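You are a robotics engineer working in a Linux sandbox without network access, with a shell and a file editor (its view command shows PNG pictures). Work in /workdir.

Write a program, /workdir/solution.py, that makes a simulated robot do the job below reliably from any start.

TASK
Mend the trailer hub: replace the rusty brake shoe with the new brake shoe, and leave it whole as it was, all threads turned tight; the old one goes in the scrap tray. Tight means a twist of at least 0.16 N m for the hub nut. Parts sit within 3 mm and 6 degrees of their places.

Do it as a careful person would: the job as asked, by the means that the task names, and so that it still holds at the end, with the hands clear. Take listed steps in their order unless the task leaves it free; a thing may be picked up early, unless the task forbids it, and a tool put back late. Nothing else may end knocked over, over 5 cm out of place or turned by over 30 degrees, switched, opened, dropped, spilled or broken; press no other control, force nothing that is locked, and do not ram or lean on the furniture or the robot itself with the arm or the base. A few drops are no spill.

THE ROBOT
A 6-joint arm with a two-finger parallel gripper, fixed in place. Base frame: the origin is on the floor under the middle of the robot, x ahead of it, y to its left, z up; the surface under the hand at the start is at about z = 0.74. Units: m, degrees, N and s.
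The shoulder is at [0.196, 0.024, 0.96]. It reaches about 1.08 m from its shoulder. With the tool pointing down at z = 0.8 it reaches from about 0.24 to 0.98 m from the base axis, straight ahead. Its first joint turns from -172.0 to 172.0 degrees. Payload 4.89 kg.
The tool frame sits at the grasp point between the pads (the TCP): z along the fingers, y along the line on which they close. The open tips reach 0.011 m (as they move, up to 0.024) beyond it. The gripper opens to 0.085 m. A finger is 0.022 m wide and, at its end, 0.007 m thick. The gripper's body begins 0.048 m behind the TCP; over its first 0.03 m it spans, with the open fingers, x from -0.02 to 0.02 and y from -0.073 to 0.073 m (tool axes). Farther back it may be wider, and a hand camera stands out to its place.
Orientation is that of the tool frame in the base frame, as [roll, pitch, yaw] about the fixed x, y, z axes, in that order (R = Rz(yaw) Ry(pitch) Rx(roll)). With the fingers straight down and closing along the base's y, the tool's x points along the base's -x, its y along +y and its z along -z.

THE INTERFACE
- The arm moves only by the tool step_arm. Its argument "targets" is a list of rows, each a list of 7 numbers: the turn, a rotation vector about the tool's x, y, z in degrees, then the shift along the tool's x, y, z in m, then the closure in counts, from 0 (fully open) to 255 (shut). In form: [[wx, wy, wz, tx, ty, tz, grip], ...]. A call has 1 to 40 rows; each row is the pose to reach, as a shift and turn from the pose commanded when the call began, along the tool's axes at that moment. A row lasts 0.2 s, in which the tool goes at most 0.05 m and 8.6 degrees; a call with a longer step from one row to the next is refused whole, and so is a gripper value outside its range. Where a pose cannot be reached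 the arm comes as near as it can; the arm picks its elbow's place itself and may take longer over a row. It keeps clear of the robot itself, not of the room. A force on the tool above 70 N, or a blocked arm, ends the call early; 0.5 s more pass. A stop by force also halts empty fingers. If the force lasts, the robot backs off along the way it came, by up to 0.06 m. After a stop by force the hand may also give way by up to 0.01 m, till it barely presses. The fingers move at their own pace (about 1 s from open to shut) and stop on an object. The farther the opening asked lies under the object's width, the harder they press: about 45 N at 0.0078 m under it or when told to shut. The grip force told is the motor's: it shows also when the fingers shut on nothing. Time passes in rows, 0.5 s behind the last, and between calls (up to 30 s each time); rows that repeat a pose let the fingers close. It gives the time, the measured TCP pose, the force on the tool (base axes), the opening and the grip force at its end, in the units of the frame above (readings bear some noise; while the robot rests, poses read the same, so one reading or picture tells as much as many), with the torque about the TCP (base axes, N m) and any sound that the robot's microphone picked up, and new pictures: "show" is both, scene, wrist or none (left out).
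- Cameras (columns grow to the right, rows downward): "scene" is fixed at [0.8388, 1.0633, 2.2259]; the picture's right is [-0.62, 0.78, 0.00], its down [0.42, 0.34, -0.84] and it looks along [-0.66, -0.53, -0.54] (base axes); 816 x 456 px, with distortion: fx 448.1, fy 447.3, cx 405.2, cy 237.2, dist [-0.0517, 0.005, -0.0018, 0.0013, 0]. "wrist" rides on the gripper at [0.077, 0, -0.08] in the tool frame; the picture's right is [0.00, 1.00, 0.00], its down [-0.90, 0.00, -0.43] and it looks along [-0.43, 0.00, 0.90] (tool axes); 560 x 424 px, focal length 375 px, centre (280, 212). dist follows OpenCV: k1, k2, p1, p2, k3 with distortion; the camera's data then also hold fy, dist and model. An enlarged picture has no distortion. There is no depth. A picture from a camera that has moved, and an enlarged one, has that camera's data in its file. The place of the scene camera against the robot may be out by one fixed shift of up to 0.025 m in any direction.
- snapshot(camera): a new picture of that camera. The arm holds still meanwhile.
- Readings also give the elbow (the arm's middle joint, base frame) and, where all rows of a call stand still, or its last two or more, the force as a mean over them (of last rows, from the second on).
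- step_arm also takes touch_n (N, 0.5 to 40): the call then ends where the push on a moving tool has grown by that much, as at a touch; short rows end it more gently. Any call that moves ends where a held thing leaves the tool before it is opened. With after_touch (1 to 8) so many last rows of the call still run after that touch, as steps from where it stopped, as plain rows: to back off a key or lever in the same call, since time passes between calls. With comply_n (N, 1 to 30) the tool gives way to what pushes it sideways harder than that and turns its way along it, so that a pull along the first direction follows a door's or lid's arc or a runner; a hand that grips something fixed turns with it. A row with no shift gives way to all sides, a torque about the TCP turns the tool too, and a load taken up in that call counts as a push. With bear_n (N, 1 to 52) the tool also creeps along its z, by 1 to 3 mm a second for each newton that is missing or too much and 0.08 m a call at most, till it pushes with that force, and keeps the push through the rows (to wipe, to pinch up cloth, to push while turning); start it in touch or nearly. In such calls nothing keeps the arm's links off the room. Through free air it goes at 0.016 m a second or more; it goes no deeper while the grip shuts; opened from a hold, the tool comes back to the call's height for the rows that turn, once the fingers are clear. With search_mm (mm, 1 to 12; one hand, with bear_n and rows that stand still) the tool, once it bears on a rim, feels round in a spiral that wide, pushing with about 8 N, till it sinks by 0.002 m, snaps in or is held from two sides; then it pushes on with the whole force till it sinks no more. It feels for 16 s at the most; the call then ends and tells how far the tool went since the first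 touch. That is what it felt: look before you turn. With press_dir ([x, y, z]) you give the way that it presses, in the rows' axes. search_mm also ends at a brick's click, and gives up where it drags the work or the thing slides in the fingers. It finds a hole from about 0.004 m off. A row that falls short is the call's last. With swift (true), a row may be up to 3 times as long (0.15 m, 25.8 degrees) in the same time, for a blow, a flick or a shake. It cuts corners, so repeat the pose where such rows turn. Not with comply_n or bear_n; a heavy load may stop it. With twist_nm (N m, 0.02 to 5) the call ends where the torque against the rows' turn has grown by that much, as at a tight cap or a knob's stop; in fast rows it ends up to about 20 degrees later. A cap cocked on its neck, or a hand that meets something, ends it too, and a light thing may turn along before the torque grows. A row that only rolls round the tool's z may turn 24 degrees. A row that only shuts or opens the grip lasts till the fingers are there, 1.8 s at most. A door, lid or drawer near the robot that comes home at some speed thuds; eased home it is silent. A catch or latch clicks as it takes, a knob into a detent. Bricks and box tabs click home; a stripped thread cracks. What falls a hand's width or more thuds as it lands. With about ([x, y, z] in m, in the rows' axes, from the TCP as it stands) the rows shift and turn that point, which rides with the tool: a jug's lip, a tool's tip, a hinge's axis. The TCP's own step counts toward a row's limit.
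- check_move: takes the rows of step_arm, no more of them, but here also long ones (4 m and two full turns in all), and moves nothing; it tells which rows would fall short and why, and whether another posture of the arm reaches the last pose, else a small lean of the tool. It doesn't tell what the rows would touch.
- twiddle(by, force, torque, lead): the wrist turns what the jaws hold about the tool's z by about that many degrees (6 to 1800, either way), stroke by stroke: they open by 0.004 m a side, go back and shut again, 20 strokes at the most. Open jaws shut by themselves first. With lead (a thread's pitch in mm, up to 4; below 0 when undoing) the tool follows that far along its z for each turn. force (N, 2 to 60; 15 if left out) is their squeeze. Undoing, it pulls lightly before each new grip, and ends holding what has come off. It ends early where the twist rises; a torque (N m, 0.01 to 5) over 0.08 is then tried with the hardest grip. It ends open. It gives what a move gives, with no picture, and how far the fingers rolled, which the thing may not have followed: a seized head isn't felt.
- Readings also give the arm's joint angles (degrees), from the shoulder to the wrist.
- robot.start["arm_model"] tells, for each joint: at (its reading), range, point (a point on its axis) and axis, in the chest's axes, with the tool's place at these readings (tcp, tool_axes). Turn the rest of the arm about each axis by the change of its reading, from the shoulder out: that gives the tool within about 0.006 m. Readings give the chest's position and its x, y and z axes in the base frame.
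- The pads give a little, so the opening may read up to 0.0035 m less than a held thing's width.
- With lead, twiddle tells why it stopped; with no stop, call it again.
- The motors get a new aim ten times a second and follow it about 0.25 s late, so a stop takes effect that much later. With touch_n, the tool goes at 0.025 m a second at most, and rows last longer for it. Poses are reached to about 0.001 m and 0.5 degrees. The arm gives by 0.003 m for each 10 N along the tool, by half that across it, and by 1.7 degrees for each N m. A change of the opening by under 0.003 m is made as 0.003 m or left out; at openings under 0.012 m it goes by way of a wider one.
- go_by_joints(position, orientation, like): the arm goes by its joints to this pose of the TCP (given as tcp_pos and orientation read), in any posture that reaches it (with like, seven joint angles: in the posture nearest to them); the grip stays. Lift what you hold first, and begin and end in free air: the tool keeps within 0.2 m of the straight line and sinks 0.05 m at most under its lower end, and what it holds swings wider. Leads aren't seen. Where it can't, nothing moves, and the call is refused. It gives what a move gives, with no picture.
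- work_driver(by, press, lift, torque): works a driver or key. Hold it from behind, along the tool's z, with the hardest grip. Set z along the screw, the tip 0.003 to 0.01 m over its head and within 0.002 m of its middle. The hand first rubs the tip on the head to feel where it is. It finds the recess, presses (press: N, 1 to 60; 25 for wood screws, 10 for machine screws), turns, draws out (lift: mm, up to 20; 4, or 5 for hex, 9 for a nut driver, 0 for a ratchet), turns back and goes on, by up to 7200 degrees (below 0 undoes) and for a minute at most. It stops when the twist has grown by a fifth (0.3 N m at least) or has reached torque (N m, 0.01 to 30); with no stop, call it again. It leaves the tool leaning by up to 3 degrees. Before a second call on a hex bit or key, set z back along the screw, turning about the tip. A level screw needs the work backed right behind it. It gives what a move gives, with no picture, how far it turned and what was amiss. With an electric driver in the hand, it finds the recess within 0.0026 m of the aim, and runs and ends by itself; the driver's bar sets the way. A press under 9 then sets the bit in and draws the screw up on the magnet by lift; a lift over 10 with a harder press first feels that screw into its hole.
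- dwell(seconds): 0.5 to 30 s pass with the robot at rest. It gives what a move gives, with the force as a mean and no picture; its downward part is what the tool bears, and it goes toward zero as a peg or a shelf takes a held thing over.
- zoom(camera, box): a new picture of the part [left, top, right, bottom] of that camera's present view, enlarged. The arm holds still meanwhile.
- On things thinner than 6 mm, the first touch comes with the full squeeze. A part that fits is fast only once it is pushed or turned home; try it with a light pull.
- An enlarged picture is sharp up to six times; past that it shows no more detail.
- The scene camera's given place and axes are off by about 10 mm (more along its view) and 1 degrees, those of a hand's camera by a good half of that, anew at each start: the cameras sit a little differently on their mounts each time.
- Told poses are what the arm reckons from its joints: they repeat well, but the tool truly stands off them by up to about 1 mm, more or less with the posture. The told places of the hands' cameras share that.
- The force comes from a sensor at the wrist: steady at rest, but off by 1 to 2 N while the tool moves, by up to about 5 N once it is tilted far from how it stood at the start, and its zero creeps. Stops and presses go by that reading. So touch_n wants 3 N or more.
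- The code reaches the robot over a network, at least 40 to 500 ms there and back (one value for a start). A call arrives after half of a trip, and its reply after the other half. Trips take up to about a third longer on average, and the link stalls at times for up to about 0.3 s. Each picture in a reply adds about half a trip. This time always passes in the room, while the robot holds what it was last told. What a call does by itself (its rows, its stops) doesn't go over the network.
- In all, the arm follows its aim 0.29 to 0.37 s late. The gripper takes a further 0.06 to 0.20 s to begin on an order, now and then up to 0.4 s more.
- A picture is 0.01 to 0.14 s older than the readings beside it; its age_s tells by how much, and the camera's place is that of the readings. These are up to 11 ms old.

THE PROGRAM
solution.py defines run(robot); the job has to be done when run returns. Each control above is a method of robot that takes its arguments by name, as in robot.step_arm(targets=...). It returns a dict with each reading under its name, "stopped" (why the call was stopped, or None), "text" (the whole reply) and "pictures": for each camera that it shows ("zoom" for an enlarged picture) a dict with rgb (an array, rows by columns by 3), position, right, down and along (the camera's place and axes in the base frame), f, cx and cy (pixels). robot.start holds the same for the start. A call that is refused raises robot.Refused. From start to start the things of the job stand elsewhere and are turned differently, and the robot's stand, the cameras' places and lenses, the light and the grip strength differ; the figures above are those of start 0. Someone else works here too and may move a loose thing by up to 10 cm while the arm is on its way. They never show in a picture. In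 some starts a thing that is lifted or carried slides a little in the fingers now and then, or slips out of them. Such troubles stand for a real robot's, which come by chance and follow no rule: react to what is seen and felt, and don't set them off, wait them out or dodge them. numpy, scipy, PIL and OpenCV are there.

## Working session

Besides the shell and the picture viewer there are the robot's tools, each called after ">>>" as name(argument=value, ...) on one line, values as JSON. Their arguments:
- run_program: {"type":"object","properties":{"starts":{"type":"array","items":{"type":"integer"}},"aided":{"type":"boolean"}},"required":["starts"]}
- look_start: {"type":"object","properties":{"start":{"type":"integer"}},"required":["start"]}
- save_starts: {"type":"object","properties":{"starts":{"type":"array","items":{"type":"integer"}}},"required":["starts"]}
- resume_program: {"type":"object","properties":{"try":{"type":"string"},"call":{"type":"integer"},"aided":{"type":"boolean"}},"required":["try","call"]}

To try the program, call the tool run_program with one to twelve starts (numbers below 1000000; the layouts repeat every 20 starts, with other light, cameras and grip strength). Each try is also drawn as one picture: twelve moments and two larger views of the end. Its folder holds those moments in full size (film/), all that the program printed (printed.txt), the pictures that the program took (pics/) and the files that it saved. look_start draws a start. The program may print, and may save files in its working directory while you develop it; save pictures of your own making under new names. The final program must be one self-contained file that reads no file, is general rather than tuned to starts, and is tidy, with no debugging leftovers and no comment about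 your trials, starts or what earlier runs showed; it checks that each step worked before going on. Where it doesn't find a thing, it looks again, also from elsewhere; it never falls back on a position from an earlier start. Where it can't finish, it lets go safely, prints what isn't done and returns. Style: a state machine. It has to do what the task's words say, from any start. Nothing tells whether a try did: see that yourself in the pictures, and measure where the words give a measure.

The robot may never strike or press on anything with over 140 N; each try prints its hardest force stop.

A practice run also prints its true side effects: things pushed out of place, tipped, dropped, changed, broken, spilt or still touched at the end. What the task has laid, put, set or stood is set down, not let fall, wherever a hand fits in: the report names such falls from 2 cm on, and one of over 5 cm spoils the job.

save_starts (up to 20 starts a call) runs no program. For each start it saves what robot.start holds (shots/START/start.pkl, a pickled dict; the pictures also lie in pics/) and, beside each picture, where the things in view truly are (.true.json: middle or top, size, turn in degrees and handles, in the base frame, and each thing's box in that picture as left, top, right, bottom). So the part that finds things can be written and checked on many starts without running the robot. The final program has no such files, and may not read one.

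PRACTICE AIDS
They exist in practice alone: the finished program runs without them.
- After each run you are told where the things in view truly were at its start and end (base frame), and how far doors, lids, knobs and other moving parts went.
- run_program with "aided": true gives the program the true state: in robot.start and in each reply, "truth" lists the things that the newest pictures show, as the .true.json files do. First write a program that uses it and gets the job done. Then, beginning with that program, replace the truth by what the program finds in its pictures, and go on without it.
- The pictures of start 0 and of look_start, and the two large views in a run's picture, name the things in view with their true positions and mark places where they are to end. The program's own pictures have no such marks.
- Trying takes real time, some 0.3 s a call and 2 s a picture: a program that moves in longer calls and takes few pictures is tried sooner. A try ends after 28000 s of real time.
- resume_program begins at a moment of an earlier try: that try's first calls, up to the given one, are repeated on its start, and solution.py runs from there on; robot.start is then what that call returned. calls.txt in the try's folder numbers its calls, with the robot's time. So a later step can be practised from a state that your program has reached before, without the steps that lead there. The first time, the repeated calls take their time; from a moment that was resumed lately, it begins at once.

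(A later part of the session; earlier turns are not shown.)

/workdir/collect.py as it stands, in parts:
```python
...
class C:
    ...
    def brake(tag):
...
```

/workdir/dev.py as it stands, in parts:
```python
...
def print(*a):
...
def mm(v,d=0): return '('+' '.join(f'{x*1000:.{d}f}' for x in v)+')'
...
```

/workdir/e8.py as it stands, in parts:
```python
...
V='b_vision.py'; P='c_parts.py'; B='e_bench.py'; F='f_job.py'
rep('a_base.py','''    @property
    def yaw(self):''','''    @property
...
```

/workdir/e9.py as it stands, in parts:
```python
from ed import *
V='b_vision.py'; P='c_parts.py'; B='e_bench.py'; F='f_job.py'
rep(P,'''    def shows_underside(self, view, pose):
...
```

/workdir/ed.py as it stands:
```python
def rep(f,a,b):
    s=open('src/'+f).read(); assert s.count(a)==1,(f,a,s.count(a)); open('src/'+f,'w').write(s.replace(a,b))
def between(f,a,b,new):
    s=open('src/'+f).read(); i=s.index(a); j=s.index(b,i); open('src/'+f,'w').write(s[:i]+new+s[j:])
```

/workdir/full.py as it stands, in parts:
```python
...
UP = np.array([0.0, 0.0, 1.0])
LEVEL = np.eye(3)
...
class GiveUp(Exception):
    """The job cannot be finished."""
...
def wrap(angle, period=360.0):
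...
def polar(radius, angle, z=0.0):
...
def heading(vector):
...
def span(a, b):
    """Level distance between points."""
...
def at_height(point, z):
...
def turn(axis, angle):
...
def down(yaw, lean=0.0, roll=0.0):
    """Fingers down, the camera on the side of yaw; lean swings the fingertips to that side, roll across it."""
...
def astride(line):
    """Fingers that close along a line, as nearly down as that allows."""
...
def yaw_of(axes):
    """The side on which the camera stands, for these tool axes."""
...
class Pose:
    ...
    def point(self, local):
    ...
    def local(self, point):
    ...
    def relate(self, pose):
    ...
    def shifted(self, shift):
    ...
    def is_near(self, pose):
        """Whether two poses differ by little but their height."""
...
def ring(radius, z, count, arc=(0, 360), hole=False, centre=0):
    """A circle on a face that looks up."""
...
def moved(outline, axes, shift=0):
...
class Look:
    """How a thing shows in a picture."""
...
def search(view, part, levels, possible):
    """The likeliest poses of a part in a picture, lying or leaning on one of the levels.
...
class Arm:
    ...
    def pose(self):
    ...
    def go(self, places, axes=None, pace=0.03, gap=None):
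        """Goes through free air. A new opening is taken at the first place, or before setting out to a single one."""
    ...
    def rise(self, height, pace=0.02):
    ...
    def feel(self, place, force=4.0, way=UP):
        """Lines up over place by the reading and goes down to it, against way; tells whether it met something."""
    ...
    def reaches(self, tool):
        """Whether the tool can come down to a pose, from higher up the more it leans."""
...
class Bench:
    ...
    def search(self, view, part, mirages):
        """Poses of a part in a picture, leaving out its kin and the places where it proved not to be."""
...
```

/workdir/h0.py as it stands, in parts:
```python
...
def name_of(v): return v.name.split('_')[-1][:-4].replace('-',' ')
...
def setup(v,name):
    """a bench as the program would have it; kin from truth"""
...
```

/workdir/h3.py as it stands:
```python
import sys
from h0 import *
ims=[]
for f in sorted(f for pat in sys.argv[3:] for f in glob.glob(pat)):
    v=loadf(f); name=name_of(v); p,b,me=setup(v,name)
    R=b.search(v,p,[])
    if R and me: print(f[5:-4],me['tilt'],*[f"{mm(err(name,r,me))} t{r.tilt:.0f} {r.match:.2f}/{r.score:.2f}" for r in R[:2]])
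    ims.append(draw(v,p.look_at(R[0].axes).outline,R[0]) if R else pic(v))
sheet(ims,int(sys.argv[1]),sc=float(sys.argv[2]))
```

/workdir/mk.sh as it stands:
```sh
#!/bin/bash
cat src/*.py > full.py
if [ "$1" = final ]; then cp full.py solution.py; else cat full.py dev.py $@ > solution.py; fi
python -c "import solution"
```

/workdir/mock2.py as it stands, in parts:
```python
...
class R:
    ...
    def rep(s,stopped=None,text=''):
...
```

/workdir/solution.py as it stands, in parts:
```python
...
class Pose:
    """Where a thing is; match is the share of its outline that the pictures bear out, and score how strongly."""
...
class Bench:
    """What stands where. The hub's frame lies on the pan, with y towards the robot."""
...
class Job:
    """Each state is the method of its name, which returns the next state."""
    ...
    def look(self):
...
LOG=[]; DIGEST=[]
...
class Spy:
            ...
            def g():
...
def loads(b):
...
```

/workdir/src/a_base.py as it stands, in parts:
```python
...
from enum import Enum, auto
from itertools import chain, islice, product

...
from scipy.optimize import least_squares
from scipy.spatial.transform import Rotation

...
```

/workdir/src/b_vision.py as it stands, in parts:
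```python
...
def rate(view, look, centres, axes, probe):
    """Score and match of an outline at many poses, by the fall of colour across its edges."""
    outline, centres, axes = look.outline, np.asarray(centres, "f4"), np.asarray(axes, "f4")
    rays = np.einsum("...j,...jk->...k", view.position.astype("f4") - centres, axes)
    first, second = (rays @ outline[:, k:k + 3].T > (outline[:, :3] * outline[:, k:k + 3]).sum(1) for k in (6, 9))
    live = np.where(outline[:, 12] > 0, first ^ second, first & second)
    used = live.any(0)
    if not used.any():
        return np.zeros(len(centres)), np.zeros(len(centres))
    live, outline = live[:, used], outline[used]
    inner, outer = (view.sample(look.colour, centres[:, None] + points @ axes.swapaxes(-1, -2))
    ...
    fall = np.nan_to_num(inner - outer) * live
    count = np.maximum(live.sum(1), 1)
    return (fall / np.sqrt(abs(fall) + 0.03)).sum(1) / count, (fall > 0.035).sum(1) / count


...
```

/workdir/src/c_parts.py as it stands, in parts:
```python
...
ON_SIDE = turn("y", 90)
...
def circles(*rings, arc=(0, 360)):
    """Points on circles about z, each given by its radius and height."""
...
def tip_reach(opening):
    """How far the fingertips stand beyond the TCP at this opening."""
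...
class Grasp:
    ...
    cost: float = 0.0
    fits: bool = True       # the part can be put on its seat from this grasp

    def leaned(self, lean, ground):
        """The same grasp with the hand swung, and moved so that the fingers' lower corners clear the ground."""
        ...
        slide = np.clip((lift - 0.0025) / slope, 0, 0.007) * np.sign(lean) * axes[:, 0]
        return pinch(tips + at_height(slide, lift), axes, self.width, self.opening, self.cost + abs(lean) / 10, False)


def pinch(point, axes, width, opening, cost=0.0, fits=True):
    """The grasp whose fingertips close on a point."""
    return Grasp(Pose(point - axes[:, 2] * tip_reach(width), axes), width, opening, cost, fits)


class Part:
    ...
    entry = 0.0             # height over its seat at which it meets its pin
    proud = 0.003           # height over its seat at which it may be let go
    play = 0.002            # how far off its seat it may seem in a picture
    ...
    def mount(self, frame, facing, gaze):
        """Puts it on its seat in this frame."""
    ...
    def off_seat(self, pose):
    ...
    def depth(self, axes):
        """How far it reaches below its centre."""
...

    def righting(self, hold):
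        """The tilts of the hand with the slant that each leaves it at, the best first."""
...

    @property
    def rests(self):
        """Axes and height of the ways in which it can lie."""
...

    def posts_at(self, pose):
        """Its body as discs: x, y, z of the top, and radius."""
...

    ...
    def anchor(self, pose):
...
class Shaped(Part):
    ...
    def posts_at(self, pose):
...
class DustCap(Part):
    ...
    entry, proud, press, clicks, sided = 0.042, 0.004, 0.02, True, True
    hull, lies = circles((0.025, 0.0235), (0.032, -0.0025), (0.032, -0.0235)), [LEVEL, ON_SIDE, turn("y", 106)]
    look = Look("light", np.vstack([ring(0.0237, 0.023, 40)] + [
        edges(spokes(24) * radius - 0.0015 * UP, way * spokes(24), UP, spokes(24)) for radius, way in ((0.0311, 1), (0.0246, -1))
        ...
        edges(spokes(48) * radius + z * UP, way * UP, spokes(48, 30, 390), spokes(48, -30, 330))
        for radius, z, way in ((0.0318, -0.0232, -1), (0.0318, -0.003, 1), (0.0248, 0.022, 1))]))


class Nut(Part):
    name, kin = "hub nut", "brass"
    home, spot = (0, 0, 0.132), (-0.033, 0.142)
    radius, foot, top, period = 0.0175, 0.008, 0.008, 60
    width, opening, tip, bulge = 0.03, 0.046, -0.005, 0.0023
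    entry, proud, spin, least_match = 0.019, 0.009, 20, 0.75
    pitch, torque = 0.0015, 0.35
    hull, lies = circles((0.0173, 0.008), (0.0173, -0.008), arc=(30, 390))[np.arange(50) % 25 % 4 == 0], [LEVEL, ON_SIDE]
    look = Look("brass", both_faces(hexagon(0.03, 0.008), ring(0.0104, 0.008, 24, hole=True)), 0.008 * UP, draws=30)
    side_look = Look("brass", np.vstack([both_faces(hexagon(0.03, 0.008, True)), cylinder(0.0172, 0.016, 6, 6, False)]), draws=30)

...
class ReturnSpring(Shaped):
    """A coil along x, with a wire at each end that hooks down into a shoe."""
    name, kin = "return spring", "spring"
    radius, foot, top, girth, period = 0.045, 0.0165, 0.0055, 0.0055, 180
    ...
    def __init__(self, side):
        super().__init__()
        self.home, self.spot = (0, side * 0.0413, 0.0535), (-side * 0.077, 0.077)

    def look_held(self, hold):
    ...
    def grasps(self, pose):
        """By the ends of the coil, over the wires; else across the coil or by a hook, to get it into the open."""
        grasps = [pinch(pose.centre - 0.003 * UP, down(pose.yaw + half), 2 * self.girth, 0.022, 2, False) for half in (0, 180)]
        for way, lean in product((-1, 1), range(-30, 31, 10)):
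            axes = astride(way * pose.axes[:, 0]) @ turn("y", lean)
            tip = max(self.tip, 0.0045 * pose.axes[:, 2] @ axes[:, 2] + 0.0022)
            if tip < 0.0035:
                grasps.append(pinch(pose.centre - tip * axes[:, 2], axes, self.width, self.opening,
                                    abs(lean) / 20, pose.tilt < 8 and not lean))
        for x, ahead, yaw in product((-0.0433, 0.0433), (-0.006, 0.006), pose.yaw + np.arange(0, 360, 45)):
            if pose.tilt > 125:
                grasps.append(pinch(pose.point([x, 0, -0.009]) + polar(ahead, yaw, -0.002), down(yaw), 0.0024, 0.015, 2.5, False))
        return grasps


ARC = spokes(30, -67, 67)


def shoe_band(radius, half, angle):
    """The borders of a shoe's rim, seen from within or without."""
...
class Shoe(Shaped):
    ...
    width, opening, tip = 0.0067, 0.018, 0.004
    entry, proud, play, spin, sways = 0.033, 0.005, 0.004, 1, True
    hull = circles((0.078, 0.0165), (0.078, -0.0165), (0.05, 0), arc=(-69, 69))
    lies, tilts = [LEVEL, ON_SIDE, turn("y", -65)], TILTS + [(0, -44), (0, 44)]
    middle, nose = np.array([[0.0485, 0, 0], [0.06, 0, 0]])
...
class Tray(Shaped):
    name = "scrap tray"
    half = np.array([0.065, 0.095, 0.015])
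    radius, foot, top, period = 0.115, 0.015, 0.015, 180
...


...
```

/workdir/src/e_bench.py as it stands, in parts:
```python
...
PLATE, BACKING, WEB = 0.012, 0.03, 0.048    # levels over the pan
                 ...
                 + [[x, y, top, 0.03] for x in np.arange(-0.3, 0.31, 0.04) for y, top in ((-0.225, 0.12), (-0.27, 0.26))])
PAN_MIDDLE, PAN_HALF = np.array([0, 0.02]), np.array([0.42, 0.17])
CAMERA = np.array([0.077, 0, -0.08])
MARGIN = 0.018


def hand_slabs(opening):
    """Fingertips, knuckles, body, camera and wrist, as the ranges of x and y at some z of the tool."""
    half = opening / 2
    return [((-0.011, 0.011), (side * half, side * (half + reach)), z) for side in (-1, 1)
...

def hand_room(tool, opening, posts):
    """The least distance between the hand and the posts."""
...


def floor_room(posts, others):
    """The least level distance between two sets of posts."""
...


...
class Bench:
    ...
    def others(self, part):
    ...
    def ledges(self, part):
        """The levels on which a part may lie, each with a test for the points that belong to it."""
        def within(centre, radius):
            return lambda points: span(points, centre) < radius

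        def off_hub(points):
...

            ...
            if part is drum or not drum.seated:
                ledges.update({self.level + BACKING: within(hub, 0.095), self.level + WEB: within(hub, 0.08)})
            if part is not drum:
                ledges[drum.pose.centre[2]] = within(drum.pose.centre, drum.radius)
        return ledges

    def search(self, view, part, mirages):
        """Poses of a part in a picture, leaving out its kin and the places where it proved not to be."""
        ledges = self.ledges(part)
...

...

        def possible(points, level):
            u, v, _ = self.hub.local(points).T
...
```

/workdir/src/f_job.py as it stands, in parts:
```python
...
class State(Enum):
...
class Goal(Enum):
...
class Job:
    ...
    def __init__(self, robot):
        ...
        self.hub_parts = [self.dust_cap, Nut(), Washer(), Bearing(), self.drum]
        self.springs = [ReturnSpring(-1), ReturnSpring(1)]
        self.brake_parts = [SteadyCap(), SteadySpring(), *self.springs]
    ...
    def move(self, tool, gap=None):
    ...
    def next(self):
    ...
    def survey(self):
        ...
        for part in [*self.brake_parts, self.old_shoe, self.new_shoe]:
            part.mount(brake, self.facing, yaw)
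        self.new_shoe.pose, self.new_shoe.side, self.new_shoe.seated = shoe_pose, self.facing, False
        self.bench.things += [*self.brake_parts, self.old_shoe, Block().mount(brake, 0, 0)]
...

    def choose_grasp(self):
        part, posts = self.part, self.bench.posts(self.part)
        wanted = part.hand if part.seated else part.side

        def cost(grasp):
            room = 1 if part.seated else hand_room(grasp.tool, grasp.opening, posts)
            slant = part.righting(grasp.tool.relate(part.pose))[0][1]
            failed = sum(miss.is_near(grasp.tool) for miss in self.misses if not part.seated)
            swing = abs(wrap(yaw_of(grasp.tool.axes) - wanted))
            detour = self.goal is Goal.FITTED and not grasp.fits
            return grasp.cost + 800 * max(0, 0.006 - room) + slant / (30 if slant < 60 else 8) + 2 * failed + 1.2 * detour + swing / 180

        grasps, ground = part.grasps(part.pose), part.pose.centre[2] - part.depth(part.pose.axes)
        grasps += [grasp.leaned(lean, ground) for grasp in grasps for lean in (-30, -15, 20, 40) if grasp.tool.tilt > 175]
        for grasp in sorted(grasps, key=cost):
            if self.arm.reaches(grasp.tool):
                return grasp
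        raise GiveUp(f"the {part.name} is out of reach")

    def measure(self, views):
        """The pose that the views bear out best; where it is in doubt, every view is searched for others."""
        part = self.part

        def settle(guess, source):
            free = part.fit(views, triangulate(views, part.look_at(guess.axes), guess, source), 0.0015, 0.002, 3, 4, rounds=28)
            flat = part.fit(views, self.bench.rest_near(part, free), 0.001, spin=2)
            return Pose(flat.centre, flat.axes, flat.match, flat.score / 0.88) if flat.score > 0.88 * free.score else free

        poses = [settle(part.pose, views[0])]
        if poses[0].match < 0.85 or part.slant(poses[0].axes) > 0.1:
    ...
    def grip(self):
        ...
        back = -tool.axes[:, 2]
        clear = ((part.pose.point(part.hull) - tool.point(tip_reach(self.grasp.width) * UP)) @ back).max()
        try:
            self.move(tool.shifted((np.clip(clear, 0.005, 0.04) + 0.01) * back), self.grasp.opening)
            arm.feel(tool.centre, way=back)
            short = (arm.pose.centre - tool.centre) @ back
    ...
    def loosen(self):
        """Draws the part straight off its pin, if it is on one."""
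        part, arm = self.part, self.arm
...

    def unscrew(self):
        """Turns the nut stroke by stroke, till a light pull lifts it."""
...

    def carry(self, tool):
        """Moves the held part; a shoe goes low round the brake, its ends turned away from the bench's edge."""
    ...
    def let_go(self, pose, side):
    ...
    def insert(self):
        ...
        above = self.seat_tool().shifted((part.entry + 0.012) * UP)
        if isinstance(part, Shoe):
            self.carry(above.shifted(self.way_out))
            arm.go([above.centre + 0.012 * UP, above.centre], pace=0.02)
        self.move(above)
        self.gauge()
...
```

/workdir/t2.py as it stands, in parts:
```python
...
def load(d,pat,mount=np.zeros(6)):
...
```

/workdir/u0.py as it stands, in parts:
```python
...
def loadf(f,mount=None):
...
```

View /workdir/m.png

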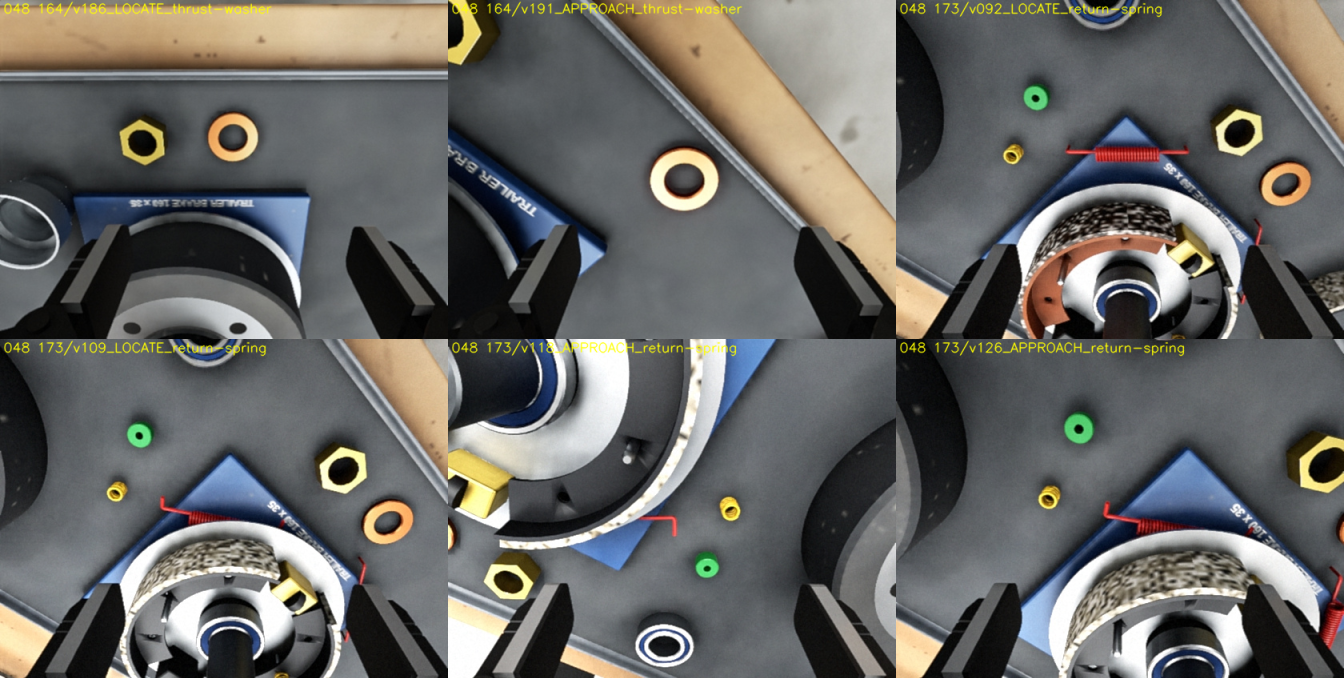

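```bash
cd /workdir; cp -r src src_048; cat > e10.py <<'E'
from ed import *
P,B,J='c_parts.py','e_bench.py','f_job.py'
# grasps
rep(P,'''    fits: bool = True       # the part can be put on its seat from this grasp
''','''    fits: bool = True       # the part can be put on its seat from this grasp
    lifts: bool = True      # it can be lifted, not just drawn aside
''')
rep(P,"return pinch(tips + at_height(slide, lift), axes, self.width, self.opening, self.cost + abs(lean) / 10, False)",
 "return pinch(tips + at_height(slide, lift), axes, self.width, self.opening, self.cost + abs(lean) / 10,\n                     False, self.lifts)")
rep(P,'''def pinch(point, axes, width, opening, cost=0.0, fits=True):''','''def pinch(point, axes, width, *rest):''')
rep(P,"axes), width, opening, cost, fits)","axes), width, *rest)")
rep(P,'''    proud = 0.003           #''','''    way_out = None          # the shift from over its seat that takes it low out of the brake
    proud = 0.003           #''')
# dust cap
rep(P,'''    hull, lies = circles((0.025, 0.0235), (0.032, -0.0025), (0.032, -0.0235)), [LEVEL, ON_SIDE, turn("y", 106)]
''','''    hull = circles((0.025, 0.0235), (0.032, -0.0025), (0.032, -0.0235))
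    lies = [turn("y", tilt) for tilt in (0, 90, 106, 180)]
''')
rep(P,'''(0.0248, 0.022, 1))]))
''','''(0.0248, 0.022, 1))]))
    mouth_look = Look("light", moved(np.vstack([ring(0.032, 0.0235, 40), ring(0.0302, 0.0235, 40, hole=True)]), turn("x", 180)),
                      (0.031, 0, -0.0235), blob=0.002, draws=150)

    def look_at(self, axes):
        return self.mouth_look if axes[2, 2] < -0.6 else super().look_at(axes)

    def grasps(self, pose):
        if pose.tilt < 135:
            return super().grasps(pose)
        return [pinch(pose.point(-0.006 * UP), down(yaw), 2 * self.radius, 0.08, 8 * abs(polar(1, yaw + 90) @ pose.axes[:, 2]), False)
                for yaw in range(0, 360, 15)]
''')
# return spring
rep(P,'name, kin = "return spring", "spring"','name, kin = "return spring", "red"')
rep(P,'    name = "scrap tray"\n','    name, kin = "scrap tray", "red"\n')
rep(P,'''(0, side * 0.0413, 0.0535), (-side * 0.077, 0.077)
''','''(0, side * 0.0413, 0.0535), (side * 0.077, 0.077)
        self.way_out = np.array([side * 0.1, side * 0.02, 0.028])
''')
between(P,'''        """By the ends of the coil, over the wires;''','''

ARC =''','''        """By the ends of the coil, over the wires; else across the coil or by a hook, to get it into the open."""
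        grasps = [pinch(pose.point([x, 0, 0]) - 0.003 * UP, down(pose.yaw + half), 2 * self.girth, 0.02, 2 + 50 * abs(x), False)
                  for x, half in product((0, -0.012, 0.012), (0, 180))]
        for way, lean, ahead in product((-1, 1), range(-30, 31, 10), (0, -0.007, 0.007)):
            axes = astride(way * pose.axes[:, 0]) @ turn("y", lean)
            tip = max(self.tip, 0.0045 * pose.axes[:, 2] @ axes[:, 2] + 0.0022)
            if tip < 0.0035:
                grasps.append(pinch(pose.centre - axes @ [ahead, 0, tip], axes, self.width, self.opening,
                                    abs(lean) / 20 + 200 * abs(ahead), pose.tilt < 8 and not lean and not ahead))
        for x in (-0.0433, 0.0433):
            if pose.tilt > 125:
                grasps += [pinch(pose.point([x, 0, -0.009]) + polar(ahead, yaw, -0.002), down(yaw), 0.0024, 0.013, 2.5, False)
                           for ahead, yaw in product((-0.006, 0.006), pose.yaw + np.arange(0, 360, 45))]
            elif pose.tilt > 60:
                grasps += [pinch(pose.point([x, 0, -0.018]) - 0.005 * UP, down(pose.yaw + yaw), 0.0024, 0.013, 5, False, False)
                           for yaw in (-90, 90)]
        return grasps
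''')
rep(P,'''    entry, proud, play, spin, sways = 0.033, 0.005, 0.004, 1, True
''','''    entry, proud, play, spin, sways = 0.033, 0.005, 0.004, 1, True
    way_out = np.array([0.085, 0, 0.012])
''')
# bench
between(B,'STAND = ','CAMERA =','''PAN_MIDDLE, PAN_HALF = np.array([0, 0.02]), np.array([0.42, 0.17])
STAND = np.array([[0, 0, 0.143, 0.0125], [0, 0, 0.103, 0.0165], [0, 0, 0.053, 0.026], [0, 0, BACKING, 0.09],
                  [0.06, 0, 0.072, 0.002], [-0.06, 0, 0.072, 0.002]]
                 + [[x, y, PLATE, 0.018] for x, y in product(np.linspace(-0.078, 0.078, 7), repeat=2)]
                 + [[x, y, top, 0.03] for x in np.arange(-0.3, 0.31, 0.04) for y, top in ((-0.225, 0.12), (-0.27, 0.26))]
                 + [[*(PAN_MIDDLE + (PAN_HALF + 0.005) * place), 0.008, 0.012]
                    for place in product(np.linspace(-1, 1, 51), np.linspace(-1, 1, 21)) if np.abs(place).max() == 1])
''')
rep(B,'''        def within(centre, radius):
            return lambda points: span(points, centre) < radius
''','''        def within(centre, inner, outer):
            return lambda points: (inner < span(points, centre)) & (span(points, centre) < outer)
''')
rep(B,"within(hub, 0.095), self.level + WEB: within(hub, 0.08)})","within(hub, 0, 0.095), self.level + WEB: within(hub, 0, 0.08)})")
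rep(B,"within(drum.pose.centre, drum.radius)","within(drum.pose.centre, 0.036, drum.radius)")
between(B,'''        """Poses of a part in a picture, leaving''','''        def possible(''','''        """Poses of a part in a picture, leaving out its kin, covered places and those where it proved not to be."""
        ledges = self.ledges(part)
        for share in (0.2, 0.6, 1.0) if part.seat is not None else ():     # caught on its pin
            level = part.seat.centre[2] - part.foot + share * part.entry
            ledges[level] = lambda points: span(points, part.anchor(part.seat)) < 0.015
        decoys = np.vstack([np.zeros((0, 4)), *mirages] + [thing.posts_at(thing.pose) for thing in self.others(part)
                                                           if part.kin and thing.kin == part.kin])
        covers = [self.hub.point(BACKING * UP)] + [self.drum.pose.centre] * (part is not self.drum)

        def unclaimed(points):
            free, rays = np.full(len(points), True), (points - view.position) / (view.position[2] - points[:, 2:])

            def passing(place):
                return span(view.position + rays * (view.position[2] - place[2]), place[:3])

            for decoy in decoys:
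                free &= passing(decoy) > decoy[3] + 0.004
            for cover in covers:
                free &= (passing(cover) > 0.083) | (points[:, 2] > cover[2] - 0.005)
            return free

''')
# job
rep(J,"[ReturnSpring(-1), ReturnSpring(1)]","[ReturnSpring(1), ReturnSpring(-1)]")
rep(J,'''            part.mount(brake, self.facing, yaw)
''','''            turned = part in self.springs and abs(wrap(yaw - self.hub.yaw)) > 90
            part.mount(opposite if turned else brake, self.facing, yaw)
''')
between(J,"    def choose_grasp(self):","    def measure(",'''    def choose_grasp(self):
        part, posts = self.part, self.bench.posts(self.part)
        wanted, misses = (part.hand, []) if part.seated else (part.side, self.misses)

        def cost(grasp):
            tool = grasp.tool
            room = 1 if part.seated else hand_room(tool, grasp.opening, posts)
            slant = part.righting(tool.relate(part.pose))[0][1]
            failed = sum(2 * miss.is_near(tool) + (miss.axes[:, 1] @ tool.axes[:, 1]) ** 8
                         for miss in misses if span(miss.centre, tool.centre) < 0.02)
            detour = self.goal is Goal.FITTED and not grasp.fits
            return (grasp.cost + 800 * max(0, 0.006 - room) + 2000 * max(0, -room) + failed + 1.2 * detour
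                    + slant / (30 if slant < 60 or part.sways else 8) + abs(wrap(yaw_of(tool.axes) - wanted)) / 180)

        grasps, ground = part.grasps(part.pose), part.pose.centre[2] - part.depth(part.pose.axes)
        grasps += [grasp.leaned(lean, ground) for grasp in grasps for lean in (-30, -15, 20, 40) if grasp.tool.tilt > 175]
        for grasp in sorted(grasps, key=cost):
            if self.lead_in(grasp) and self.arm.reaches(grasp.tool):
                return grasp
        raise GiveUp(f"the {part.name} is out of reach")

    def lead_in(self, grasp):
        """The nearest pose back along the fingers that is clear of everything; None where there is none."""
        part, tool, posts = self.part, grasp.tool, self.bench.posts(self.part)
        height = tip_reach(grasp.width) - tool.local(part.pose.point(part.hull))[:, 2].min()
        poses = (tool.shifted(-back * tool.axes[:, 2]) for back in np.clip(height, 0.005, 0.04) + np.arange(0.01, 0.1, 0.01))
        return next((pose for pose in poses if part.seated or hand_room(pose, grasp.opening, posts) > 0.002), None)

''')
between(J,'''        clear = ((part.pose.point(part.hull)''','''            arm.feel(tool.centre, way=back)''','''        try:
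            self.move(self.lead_in(self.grasp), self.grasp.opening)
''')
between(J,'''        """Draws the part straight off its pin''','''    def unscrew''','''        """Draws the part straight off its pin, or out from under the brake."""
        part, arm = self.part, self.arm
        part.sure = part.seated = part.fast = False
        if not self.grasp.lifts:
            arm.go([arm.aim.centre + polar(0.025, heading(part.pose.centre - self.hub.centre))], pace=0.003)
            self.let_go(arm.aim.carry(self.hold), yaw_of(arm.aim.axes))
            return State.LOCATE
        if part.off_seat(part.pose) < 0.006:
            if isinstance(part, Nut):
                self.unscrew()
            elif part.press:
                arm.rise(0.012, pace=0.001)
            height = arm.aim.carry(self.hold).centre[2] - part.seat.centre[2]
            arm.rise(max(part.entry + 0.008 - height, 0.002), pace=0.012)
            if part.way_out is not None:
                arm.go([arm.aim.centre + part.way_out * UP, arm.aim.centre + part.seat.axes @ part.way_out], pace=0.02)
        else:
            arm.rise(0.015, pace=0.008)
        return State.INSERT if self.goal is Goal.FITTED and self.grasp.fits else State.SET_DOWN

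''')
between(J,'''    @property
    def way_out''','''    def carry(''','')
rep(J,'''        if isinstance(part, Shoe):
            self.carry(above.shifted(self.way_out))
            arm.go([above.centre + 0.012 * UP, above.centre], pace=0.02)
''','''        if part.way_out is not None:
            self.carry(above.shifted(part.seat.axes @ part.way_out))
            arm.go([above.centre + part.way_out * UP, above.centre], pace=0.02)
''')
E
python e10.py && ./mk.sh && OMP_NUM_THREADS=1 python mock2.py; grep -A4 'return spring t=' /tmp/mk/log.txt | cut -c1-120; cat h2.py
```

```text
The hub has its new shoe and is whole again; the rusty shoe is in the scrap tray.
END t 737.6244313725554 calls 478
#11 take off the return spring t=228 call=160
  LOCATE v27 1.00/1.00d0.0t0 seated no truth
  GRIP w=0.046 yaw 90 lean 0 cost 0.0 fits True
  SET_DOWN v28 (77 77 77)
  LOCATE v28 1.00/1.00d0.0t0 (77 77 2) tilt 0 no truth
#12 take off the return spring t=254 call=177
  LOCATE v29 1.00/1.00d0.0t0 seated no truth
  GRIP w=0.046 yaw 90 lean 0 cost 0.0 fits True
  SET_DOWN v30 (-77 77 77)
  LOCATE v30 1.00/1.00d0.0t0 (-77 77 2) tilt 0 no truth
--
#16 fit the return spring t=367 call=247
  LOCATE v39 1.00/1.00d0.0t0 (-77 77 2) tilt 0 no truth
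  GRIP w=0.046 yaw 135 lean 0 cost 0.0 fits True
      in (0.0 0.0 0.0) [0. 0. 0.]
  INSERT v42 1.00/1.00d0.0t0 1.00/1.00d0.0t0 (0 -41 113)
--
#17 fit the return spring t=401 call=272
  LOCATE v44 1.00/1.00d0.0t0 (77 77 2) tilt 0 no truth
  GRIP w=0.046 yaw 45 lean 0 cost 0.0 fits True
      in (0.0 0.0 0.0) [0. 0. 0.]
  INSERT v47 1.00/1.00d0.0t0 1.00/1.00d0.0t0 (-0 41 113)
--
#20 fit the return spring t=501 call=347
  LOCATE v59 1.00/1.00d0.0t0 seated no truth
#21 fit the return spring t=503 call=350
  LOCATE v60 1.00/1.00d0.0t0 seated no truth
#22 fit the brake drum t=506 call=353
  LOCATE v61 1.00/1.00d0.0t0 (-260 -40 50) tilt 0 no truth
  GRIP w=0.066 yaw 90 lean 0 cost 0.0 fits True
import sys,re
from h0 import *
from multiprocessing import Pool
def one(fs):
    V=[loadf(f) for f in fs]; name=name_of(V[0]); p,b,me=setup(V[-1],name)
    if me is None: return None
    J=Job.__new__(Job); J.part,J.bench,J.mirages=p,b,[]
    t=time.time()
    if FRESH:
        R=[r for r in b.search(V[0],p,[]) if r.match>.7]
        if not R: return name,f'{fs[0]} not found',False,0
        p.pose=p.face_up(R[0])
    else: p.pose=V[1].pose
    e0=err(name,p.pose,me)
    r=J.measure(V); t=time.time()-t; e=err(name,r,me)
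    ms=[p.fit([view], r, 0.0003, rounds=2).match for view in V]
    return name,f"{fs[0][5:-4].replace('_start',' '):46} tt{me['tilt']:3} {t:4.1f}s {mm(e0)}->{mm(e,1)} t{r.tilt:.0f} {r.match:.2f}/{r.score:.2f} {np.round(ms,2)}", np.linalg.norm(e)<.0025 and abs(min(r.tilt,180-r.tilt)-min(me['tilt'],180-me['tilt']))<6,t
FRESH=sys.argv[2]=='fresh'
if __name__=='__main__':
    S=[]
    for pat in sys.argv[3:]:
        d,_,part=pat.partition(':')
        for run in sorted(glob.glob('runs/'+d)):
            F=sorted(glob.glob(run+'/v*.pkl'))
            for i,f in enumerate(F):
                if 'APPROACH' in f and 'LOCATE' in F[i-1] and part in f: S.append([F[i-1],f]+[g for g in F[i+1:i+2] if 'APPROACH' in g])
    with Pool(2) as P: R=[r for r in P.map(one,S,1) if r]
    for n in dict.fromkeys(r[0] for r in R):
        rs=[r for r in R if r[0]==n]; print(n,sum(r[2] for r in rs),'/',len(rs),'%.1fs'%np.mean([r[3] for r in rs]))
        for r in rs:
            if not r[2] or sys.argv[1]=='all': print('   ',r[1])
```

```bash
cd /workdir; export OMP_NUM_THREADS=1; (time python h3.py 4 0.6 'runs/048_start164/v01[3-9]*dust-cap.pkl' 'runs/048_start164/v02[3489]*dust-cap.pkl' 'runs/048_start173/v024*dust-cap.pkl' ) > o1.txt 2>&1 &
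cat > h8.py <<'E'
import sys
from h0 import *
for f in sorted(f for pat in sys.argv[1:] for f in glob.glob(pat)):
    v=loadf(f); name=name_of(v); p,b,me=setup(v,name); t=time.process_time()
    R=b.search(v,p,[])
    print(f[5:-4][:24],me and me['tilt'],*[f"{mm(v.hub.local(r.centre))} t{r.tilt:.0f} {r.match:.2f}/{r.score:.2f}" for r in R[:2]],'%.1fs'%(time.process_time()-t))
E
python h8.py 'runs/048_start173/v01[2-9]*dust-cap.pkl' 'runs/048_start173/v02[0-3]*dust-cap.pkl' > o2.txt 2>&1; wait; cat o1.txt o2.txt
```

```text
048_start164/v013_LOCATE_dust-cap 158 (1 0 1) t158 0.96/0.53 (1 -0 1) t158 0.96/0.53
048_start164/v014_LOCATE_dust-cap 158 (1 0 2) t157 1.00/0.55 (1 -0 1) t157 1.00/0.54
048_start164/v015_LOCATE_dust-cap 158 (-3 1 2) t160 1.00/0.58 (-2 2 2) t158 1.00/0.58
048_start164/v016_APPROACH_dust-cap 158 (2 1 2) t156 1.00/0.45 (2 0 2) t156 1.00/0.45
048_start164/v017_APPROACH_dust-cap 158 (94 -16 94) t51 1.00/0.17 (108 -2 89) t138 0.69/0.22
048_start164/v018_LOCATE_dust-cap 158 (218 -95 -2) t78 0.67/0.36 (158 31 88) t111 0.69/0.30
048_start164/v019_LOCATE_dust-cap 158 (-5 -8 -17) t159 0.57/0.33 (142 81 89) t117 0.60/0.26
048_start164/v023_LOCATE_dust-cap 158 (2 1 2) t156 1.00/0.56 (2 1 2) t157 1.00/0.56
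048_start164/v024_LOCATE_dust-cap 158 (1 1 1) t157 1.00/0.52 (1 -0 0) t157 1.00/0.52
048_start164/v028_LOCATE_dust-cap 158 (114 45 142) t8 0.68/0.36 (114 45 142) t10 0.68/0.34
048_start164/v029_APPROACH_dust-cap 158 (-114 108 -4) t89 0.61/0.37 (-103 108 -3) t85 0.60/0.36
048_start173/v024_LOCATE_dust-cap 107 (277 196 90) t146 0.67/0.31 (269 105 76) t67 0.62/0.29

real	1m8.936s
user	1m7.676s
sys	0m0.855s
048_start173/v012_LOCATE 107 (-54 33 118) t120 0.59/0.25 (-54 32 117) t120 0.62/0.24 4.6s
048_start173/v013_LOCATE 107 (-53 33 118) t137 0.72/0.30 (-16 65 124) t144 0.72/0.29 4.7s
048_start173/v014_LOCATE 107 (-34 -32 58) t134 0.76/0.35 (-57 39 125) t138 0.70/0.26 4.1s
048_start173/v015_APPROA 107 (-42 -19 108) t112 0.64/0.28 (-52 -0 110) t135 0.64/0.27 5.9s
048_start173/v016_APPROA 107 (-19 -63 108) t120 0.66/0.28 (4 -69 107) t105 0.62/0.25 6.9s
048_start173/v017_LOCATE 107 (-15 -53 118) t139 0.72/0.30 (-6 -53 115) t133 0.72/0.29 6.3s
048_start173/v018_LOCATE 107 (8 50 115) t124 0.70/0.30 (12 48 115) t122 0.72/0.29 6.7s
048_start173/v019_LOCATE 107 (-24 -39 120) t108 0.79/0.32 (-26 -40 119) t108 0.74/0.31 6.1s
048_start173/v020_LOCATE 107 (-242 198 25) t89 0.67/0.39 (-238 198 36) t87 0.67/0.38 7.2s
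048_start173/v021_LOCATE 107 (-37 -49 119) t135 0.76/0.31 (-60 -2 117) t135 0.74/0.28 6.0s
048_start173/v022_LOCATE 107 (-110 -167 36) t126 0.64/0.41 (-120 -168 32) t122 0.64/0.41 6.1s
048_start173/v023_LOCATE 107 (123 -146 36) t47 0.73/0.39 (19 60 116) t145 0.79/0.34 5.7s
```

View /workdir/m.png

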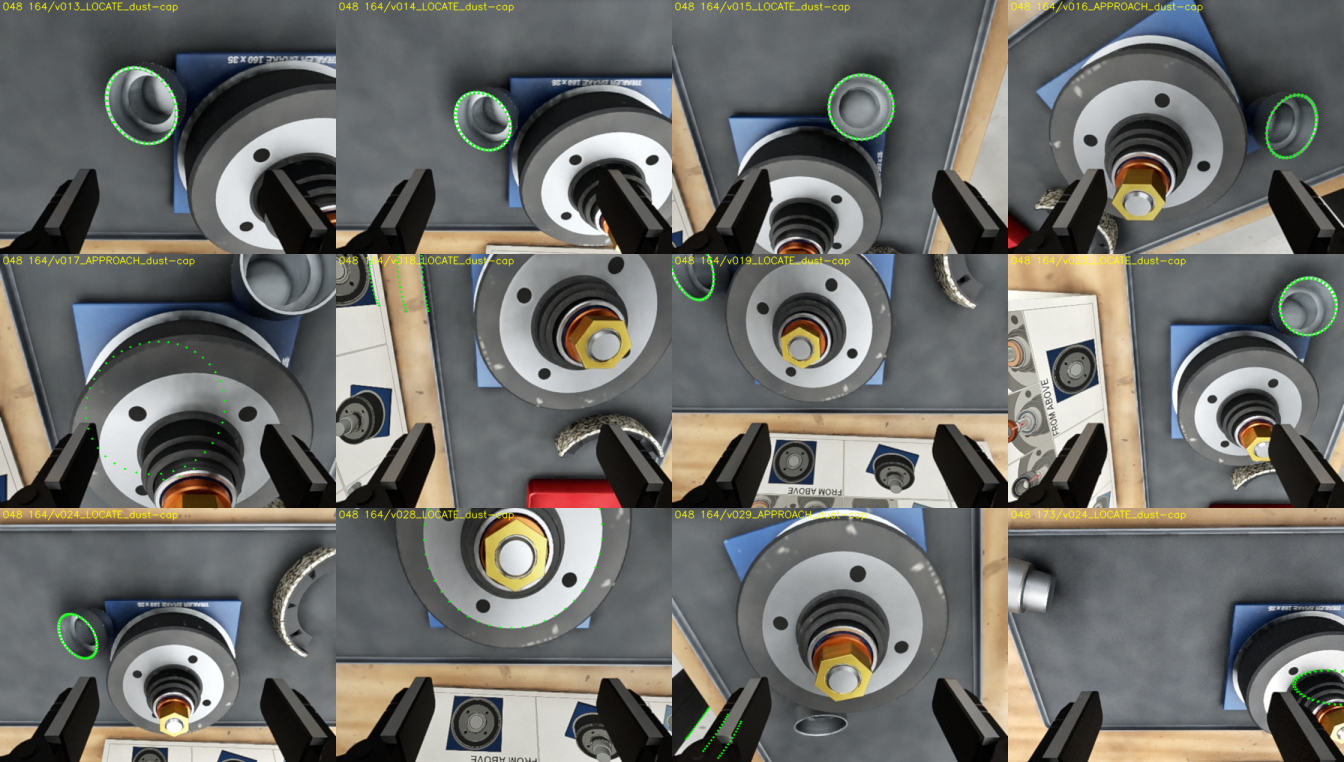

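```bash
cd /workdir; python - <<'E'
from ed import *
rep('b_vision.py',"count = np.maximum(live.sum(1), 1)","count = np.maximum(live.sum(1), 0.15 * len(look.outline))")
E
./mk.sh; cat > h9.py <<'E'
import sys,glob,time
import solution as S
from solution import *
for spec in sys.argv[1:]:
    run,step,k=spec.split(':'); D,A=loads(open(glob.glob(f'runs/{run}/ck{int(step):02d}_*')[0],'rb').read())
    J=Job.__new__(Job); J.__dict__.update(D); J.goal,J.part=J.plan[int(step)]; p=J.part
    J.bench=Bench(J.hub,J.bench.things,J.drum)
    x=pickle.load(open(glob.glob(f'runs/{run}/v{int(k):03d}_*')[0],'rb'))[3]; p.pose=Pose(*x['pose']); p.seated=False
    J.arm=type('A',(),{'reaches':staticmethod(lambda t:True)}); J.misses=[]
    print(spec,p.name,mm(J.hub.local(p.pose.centre)),'yaw %.0f tilt %.0f'%(wrap(p.pose.yaw-J.hub.yaw),p.pose.tilt)); 
    for i in range(5):
        t=time.process_time(); g=J.choose_grasp(); J.misses.append(g.tool)
        print('   w%.1f'%(g.width*1e3),'tips',mm(J.hub.local(g.tool.point(tip_reach(g.width)*UP))),'yaw %.0f lean %.0f cost %.1f room %.1f'%(wrap(yaw_of(g.tool.axes)-J.hub.yaw),180-g.tool.tilt,g.cost,1e3*hand_room(g.tool,g.opening,J.bench.posts(p))),g.fits,g.lifts,'lead',mm([np.linalg.norm(J.lead_in(g).centre-g.tool.centre)]),'%.1fs'%(time.process_time()-t))
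builtins.print('\n'.join(LOG))
E
OMP_NUM_THREADS=1 python h9.py 048_start167:16:67 048_start167:16:61 048_start161:16:79 048_start170:16:61 048_start173:16:128 048_start164:24:192 048_start170:18:116 048_start161:19:128
```

```text
Traceback (most recent call last):
  File "/workdir/h9.py", line 12, in <module>
    t=time.process_time(); g=J.choose_grasp(); J.misses.append(g.tool)
                             ~~~~~~~~~~~~~~^^
  File "/workdir/solution.py", line 1466, in choose_grasp
    grasps, ground = part.grasps(part.pose), part.pose.centre[2] - part.depth(part.pose.axes)
                     ~~~~~~~~~~~^^^^^^^^^^^
  File "/workdir/solution.py", line 502, in grasps
    return [pinch(pose.point(self.waist * UP) - 0.004 * UP, down(heading(axis) + half),
            ~~~~~^^^^^^^^^^^^^^^^^^^^^^^^^^^^^^^^^^^^^^^^^^^^^^^^^^^^^^^^^^^^^^^^^^^^^^
TypeError: pinch() got an unexpected keyword argument 'fits'
```

```bash
cd /workdir; python - <<'E'
from ed import *
rep('c_parts.py',"def pinch(point, axes, width, *rest):","def pinch(point, axes, width, opening, cost=0.0, fits=True, lifts=True):")
rep('c_parts.py',"axes), width, *rest)","axes), width, opening, cost, fits, lifts)")
E
./mk.sh; OMP_NUM_THREADS=1 python h9.py 048_start167:16:67 048_start167:16:61 048_start161:16:79 048_start170:16:61 048_start173:16:128 048_start164:24:192 048_start170:18:116 048_start161:19:128
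```

```text
048_start167:16:67 return spring (-72 71 17) yaw 43 tilt 112
   w46.0 tips (-76 76 22) yaw 133 lean 10 cost 1.9 room 9.2 False True lead (15) 1.0s
   w2.4 tips (-115 54 19) yaw -47 lean 0 cost 5.0 room 5.3 False False lead (15) 1.0s
   w46.0 tips (-76 76 22) yaw 133 lean 10 cost 1.9 room 9.2 False True lead (15) 0.9s
   w46.0 tips (-76 76 22) yaw 133 lean 20 cost 2.4 room 3.5 False True lead (15) 1.0s
   w2.4 tips (-115 54 19) yaw 133 lean 0 cost 5.0 room 7.1 False False lead (15) 0.9s
048_start167:16:61 return spring (77 142 16) yaw -75 tilt 155
   w2.4 tips (75 186 23) yaw -165 lean 0 cost 2.5 room 14.6 False True lead (19) 2.5s
   w2.4 tips (98 103 23) yaw -165 lean 0 cost 2.5 room 10.6 False True lead (19) 2.5s
   w2.4 tips (75 182 23) yaw 150 lean 0 cost 2.5 room 14.6 False True lead (19) 2.5s
   w2.4 tips (98 98 23) yaw 150 lean 0 cost 2.5 room 7.8 False True lead (19) 2.5s
   w2.4 tips (72 190 23) yaw -120 lean 0 cost 2.5 room 14.6 False True lead (19) 2.6s
048_start161:16:79 return spring (-29 16 39) yaw -103 tilt 164
   w2.4 tips (-23 52 54) yaw 32 lean 30 cost 5.5 room -0.1 False True lead (21) 2.5s
   w2.4 tips (-23 52 54) yaw -148 lean 30 cost 5.5 room -0.4 False True lead (31) 2.5s
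   w2.4 tips (-23 52 54) yaw -148 lean 20 cost 4.5 room -0.1 False True lead (21) 2.5s
   w2.4 tips (-23 52 54) yaw -148 lean 30 cost 5.5 room -0.4 False True lead (31) 2.5s
   w2.4 tips (-23 52 54) yaw 32 lean 30 cost 5.5 room -0.1 False True lead (21) 2.5s
048_start170:16:61 return spring (-1 -31 35) yaw -18 tilt 72
   w46.0 tips (1 -25 38) yaw -108 lean 30 cost 2.9 room -4.0 False True lead (27) 1.6s
   w46.0 tips (1 -25 38) yaw 72 lean 30 cost 2.9 room -4.0 False True lead (27) 1.6s
   w46.0 tips (1 -25 37) yaw -108 lean 10 cost 1.9 room -4.5 False True lead (15) 1.5s
   w46.0 tips (1 -25 37) yaw -108 lean 20 cost 2.4 room -4.4 False True lead (16) 1.5s
   w46.0 tips (1 -25 37) yaw 72 lean 10 cost 1.9 room -4.5 False True lead (25) 1.6s
048_start173:16:128 return spring (-64 54 17) yaw 32 tilt 112
   w2.4 tips (-110 45 19) yaw -58 lean 0 cost 5.0 room 7.1 False False lead (15) 0.9s
   w2.4 tips (-110 45 19) yaw 122 lean 0 cost 5.0 room 7.1 False False lead (15) 0.9s
   w2.4 tips (-110 45 19) yaw -58 lean 0 cost 5.0 room 7.1 False False lead (15) 0.9s
   w2.4 tips (-110 45 19) yaw -58 lean 15 cost 6.5 room 4.3 False False lead (18) 0.9s
   w2.4 tips (-110 45 19) yaw 122 lean 0 cost 5.0 room 7.1 False False lead (15) 0.9s
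048_start164:24:192 thrust washer (94 159 3) yaw 55 tilt 0
   w38.0 tips (94 159 1) yaw 90 lean 0 cost 0.0 room 13.1 True True lead (15) 1.7s
   w38.0 tips (94 159 1) yaw 105 lean 0 cost 0.0 room 5.4 True True lead (15) 1.7s
   w38.0 tips (94 159 1) yaw 75 lean 0 cost 0.0 room 5.2 True True lead (15) 1.6s
   w38.0 tips (94 159 1) yaw -75 lean 0 cost 0.0 room 5.4 True True lead (15) 1.6s
   w38.0 tips (94 159 1) yaw 75 lean 0 cost 0.0 room 5.2 True True lead (15) 1.6s
048_start170:18:116 steady spring (-85 103 9) yaw -64 tilt 10
   w12.5 tips (-85 106 6) yaw -75 lean 0 cost 1.3 room 2.6 False True lead (21) 1.6s
   w12.5 tips (-85 106 7) yaw -75 lean 20 cost 3.3 room 3.2 False True lead (19) 1.6s
   w12.5 tips (-85 103 10) yaw -75 lean 40 cost 5.3 room 5.4 False True lead (18) 1.5s
   w12.5 tips (-84 103 10) yaw -120 lean 40 cost 4.6 room 1.0 False True lead (18) 1.5s
   w12.5 tips (-85 106 6) yaw -75 lean 0 cost 1.3 room 2.6 False True lead (21) 1.5s
048_start161:19:128 steady cap (14 -31 38) yaw 22 tilt 80
   w16.0 tips (14 -31 34) yaw -70 lean 15 cost 1.5 room -0.2 False True lead (43) 0.2s
   w16.0 tips (14 -31 34) yaw -70 lean 15 cost 1.5 room -0.2 False True lead (43) 0.2s
   w16.0 tips (14 -31 34) yaw -70 lean 15 cost 1.5 room -0.2 False True lead (43) 0.2s
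   w16.0 tips (14 -31 36) yaw -70 lean 30 cost 3.0 room -1.1 False True lead (41) 0.2s
   w16.0 tips (14 -31 34) yaw -70 lean 15 cost 1.5 room -0.2 False True lead (43) 0.2s
```

```bash
cd /workdir; python - <<'E'
from ed import *
P,B,J='c_parts.py','e_bench.py','f_job.py'
rep('a_base.py',"from scipy.spatial.transform","from scipy.spatial.distance import cdist\nfrom scipy.spatial.transform")
between(B,'''def hand_room(''','''def floor_room''','''@lru_cache
def hand_points(opening):
    return np.array([[x, y, z] for xs, ys, z in hand_slabs(opening)
                     for x in np.linspace(*xs, 5) for y in np.linspace(*ys, 2 + int(abs(ys[1] - ys[0]) / 0.012))])


def hand_room(tool, opening, posts):
    """The least distance between the hand and the posts."""
    points = tool.point(hand_points(opening))
    return np.maximum(cdist(points[:, :2], posts[:, :2]) - posts[:, 3], points[:, 2:] - posts[:, 2]).min()


''')
rep('a_base.py',"from itertools","from functools import lru_cache\nfrom itertools")
rep(J,"failed = sum(2 * miss.is_near(tool)","failed = sum(4 * miss.is_near(tool)")
rep(J,"2000 * max(0, -room)","2000 * max(0, -0.003 - room)")
rep(P,'''                grasps += [pinch(pose.point([x, 0, -0.009]) + polar(ahead, yaw, -0.002), down(yaw), 0.0024, 0.013, 2.5, False)
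                           for ahead, yaw in product((-0.006, 0.006), pose.yaw + np.arange(0, 360, 45))]
''','''                grasps += [pinch(pose.point([x, 0, -0.011]) + polar(ahead, yaw, z), down(yaw), 0.0024, 0.013, 3 + 150 * z, False)
                           for ahead, z, yaw in product((-0.007, 0.007), (-0.004, 0), pose.yaw + np.arange(0, 360, 45))]
''')
rep(P,"0.0024, 0.013, 5, False, False)","0.0024, 0.013, 8, False, False)")
E
./mk.sh; OMP_NUM_THREADS=1 python h9.py 048_start167:16:67 048_start161:16:79 048_start170:16:61 048_start173:16:128 048_start161:19:128 048_start164:16:115
```

```text
048_start167:16:67 return spring (-72 71 17) yaw 43 tilt 112
   w46.0 tips (-76 76 22) yaw 133 lean 10 cost 1.9 room 9.2 False True lead (15) 0.2s
   w46.0 tips (-76 76 22) yaw 133 lean 20 cost 2.4 room 3.5 False True lead (15) 0.2s
   w2.4 tips (-115 54 19) yaw -47 lean 0 cost 8.0 room 5.3 False False lead (15) 0.2s
   w46.0 tips (-76 76 22) yaw 133 lean 10 cost 1.9 room 9.2 False True lead (15) 0.2s
   w2.4 tips (-115 54 19) yaw 133 lean 0 cost 8.0 room 7.1 False False lead (15) 0.2s
048_start161:16:79 return spring (-29 16 39) yaw -103 tilt 164
   w2.4 tips (-31 -25 38) yaw -148 lean 0 cost 2.4 room -2.2 False True lead (35) 1.1s
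   w2.4 tips (-24 51 54) yaw -148 lean 30 cost 5.4 room 0.1 False True lead (31) 1.0s
   w2.4 tips (-24 51 54) yaw 32 lean 30 cost 5.4 room 0.1 False True lead (22) 1.1s
   w2.4 tips (-31 -25 38) yaw 32 lean 0 cost 2.4 room -2.2 False True lead (35) 1.0s
   w2.4 tips (-24 56 58) yaw 167 lean 15 cost 4.5 room -2.3 False True lead (15) 1.0s
048_start170:16:61 return spring (-1 -31 35) yaw -18 tilt 72
   w46.0 tips (1 -25 38) yaw -108 lean 30 cost 2.9 room -4.0 False True lead (27) 0.4s
   w46.0 tips (1 -25 38) yaw 72 lean 30 cost 2.9 room -4.0 False True lead (27) 0.4s
   w46.0 tips (1 -25 37) yaw -108 lean 10 cost 1.9 room -4.5 False True lead (15) 0.3s
   w46.0 tips (1 -25 37) yaw -108 lean 20 cost 2.4 room -4.4 False True lead (16) 0.4s
   w46.0 tips (1 -25 37) yaw 72 lean 10 cost 1.9 room -4.5 False True lead (25) 0.4s
048_start173:16:128 return spring (-64 54 17) yaw 32 tilt 112
   w2.4 tips (-110 45 19) yaw -58 lean 0 cost 8.0 room 7.1 False False lead (15) 0.2s
   w2.4 tips (-110 45 19) yaw 122 lean 0 cost 8.0 room 7.1 False False lead (15) 0.2s
   w2.4 tips (-110 45 19) yaw -58 lean 15 cost 9.5 room 4.3 False False lead (18) 0.2s
   w2.4 tips (-110 45 19) yaw 122 lean 15 cost 9.5 room 5.7 False False lead (15) 0.2s
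   w2.4 tips (-110 45 19) yaw -58 lean 20 cost 10.0 room 5.5 False False lead (15) 0.2s
048_start161:19:128 steady cap (14 -31 38) yaw 22 tilt 80
   w16.0 tips (14 -31 34) yaw -70 lean 15 cost 1.5 room -0.2 False True lead (43) 0.0s
   w16.0 tips (14 -31 36) yaw -70 lean 30 cost 3.0 room -1.1 False True lead (41) 0.0s
   w16.0 tips (14 -31 34) yaw -70 lean 15 cost 1.5 room -0.2 False True lead (43) 0.0s
   w16.0 tips (14 -31 36) yaw -70 lean 30 cost 3.0 room -1.1 False True lead (41) 0.0s
   w16.0 tips (14 -31 34) yaw 110 lean 0 cost 0.0 room -5.1 False True lead (43) 0.0s
048_start164:16:115 return spring (-76 -77 17) yaw -45 tilt 0
   w46.0 tips (-76 -77 15) yaw -135 lean 0 cost 0.0 room 5.3 True True lead (18) 0.3s
   w46.0 tips (-75 -77 16) yaw -135 lean 10 cost 0.5 room 5.0 False True lead (17) 0.3s
   w46.0 tips (-75 -76 16) yaw -135 lean 20 cost 1.0 room 4.7 False True lead (17) 0.3s
   w46.0 tips (-75 -77 16) yaw 45 lean 10 cost 0.5 room 5.0 False True lead (17) 0.3s
   w46.0 tips (-76 -77 16) yaw -135 lean 10 cost 0.5 room 3.4 False True lead (17) 0.3s
```

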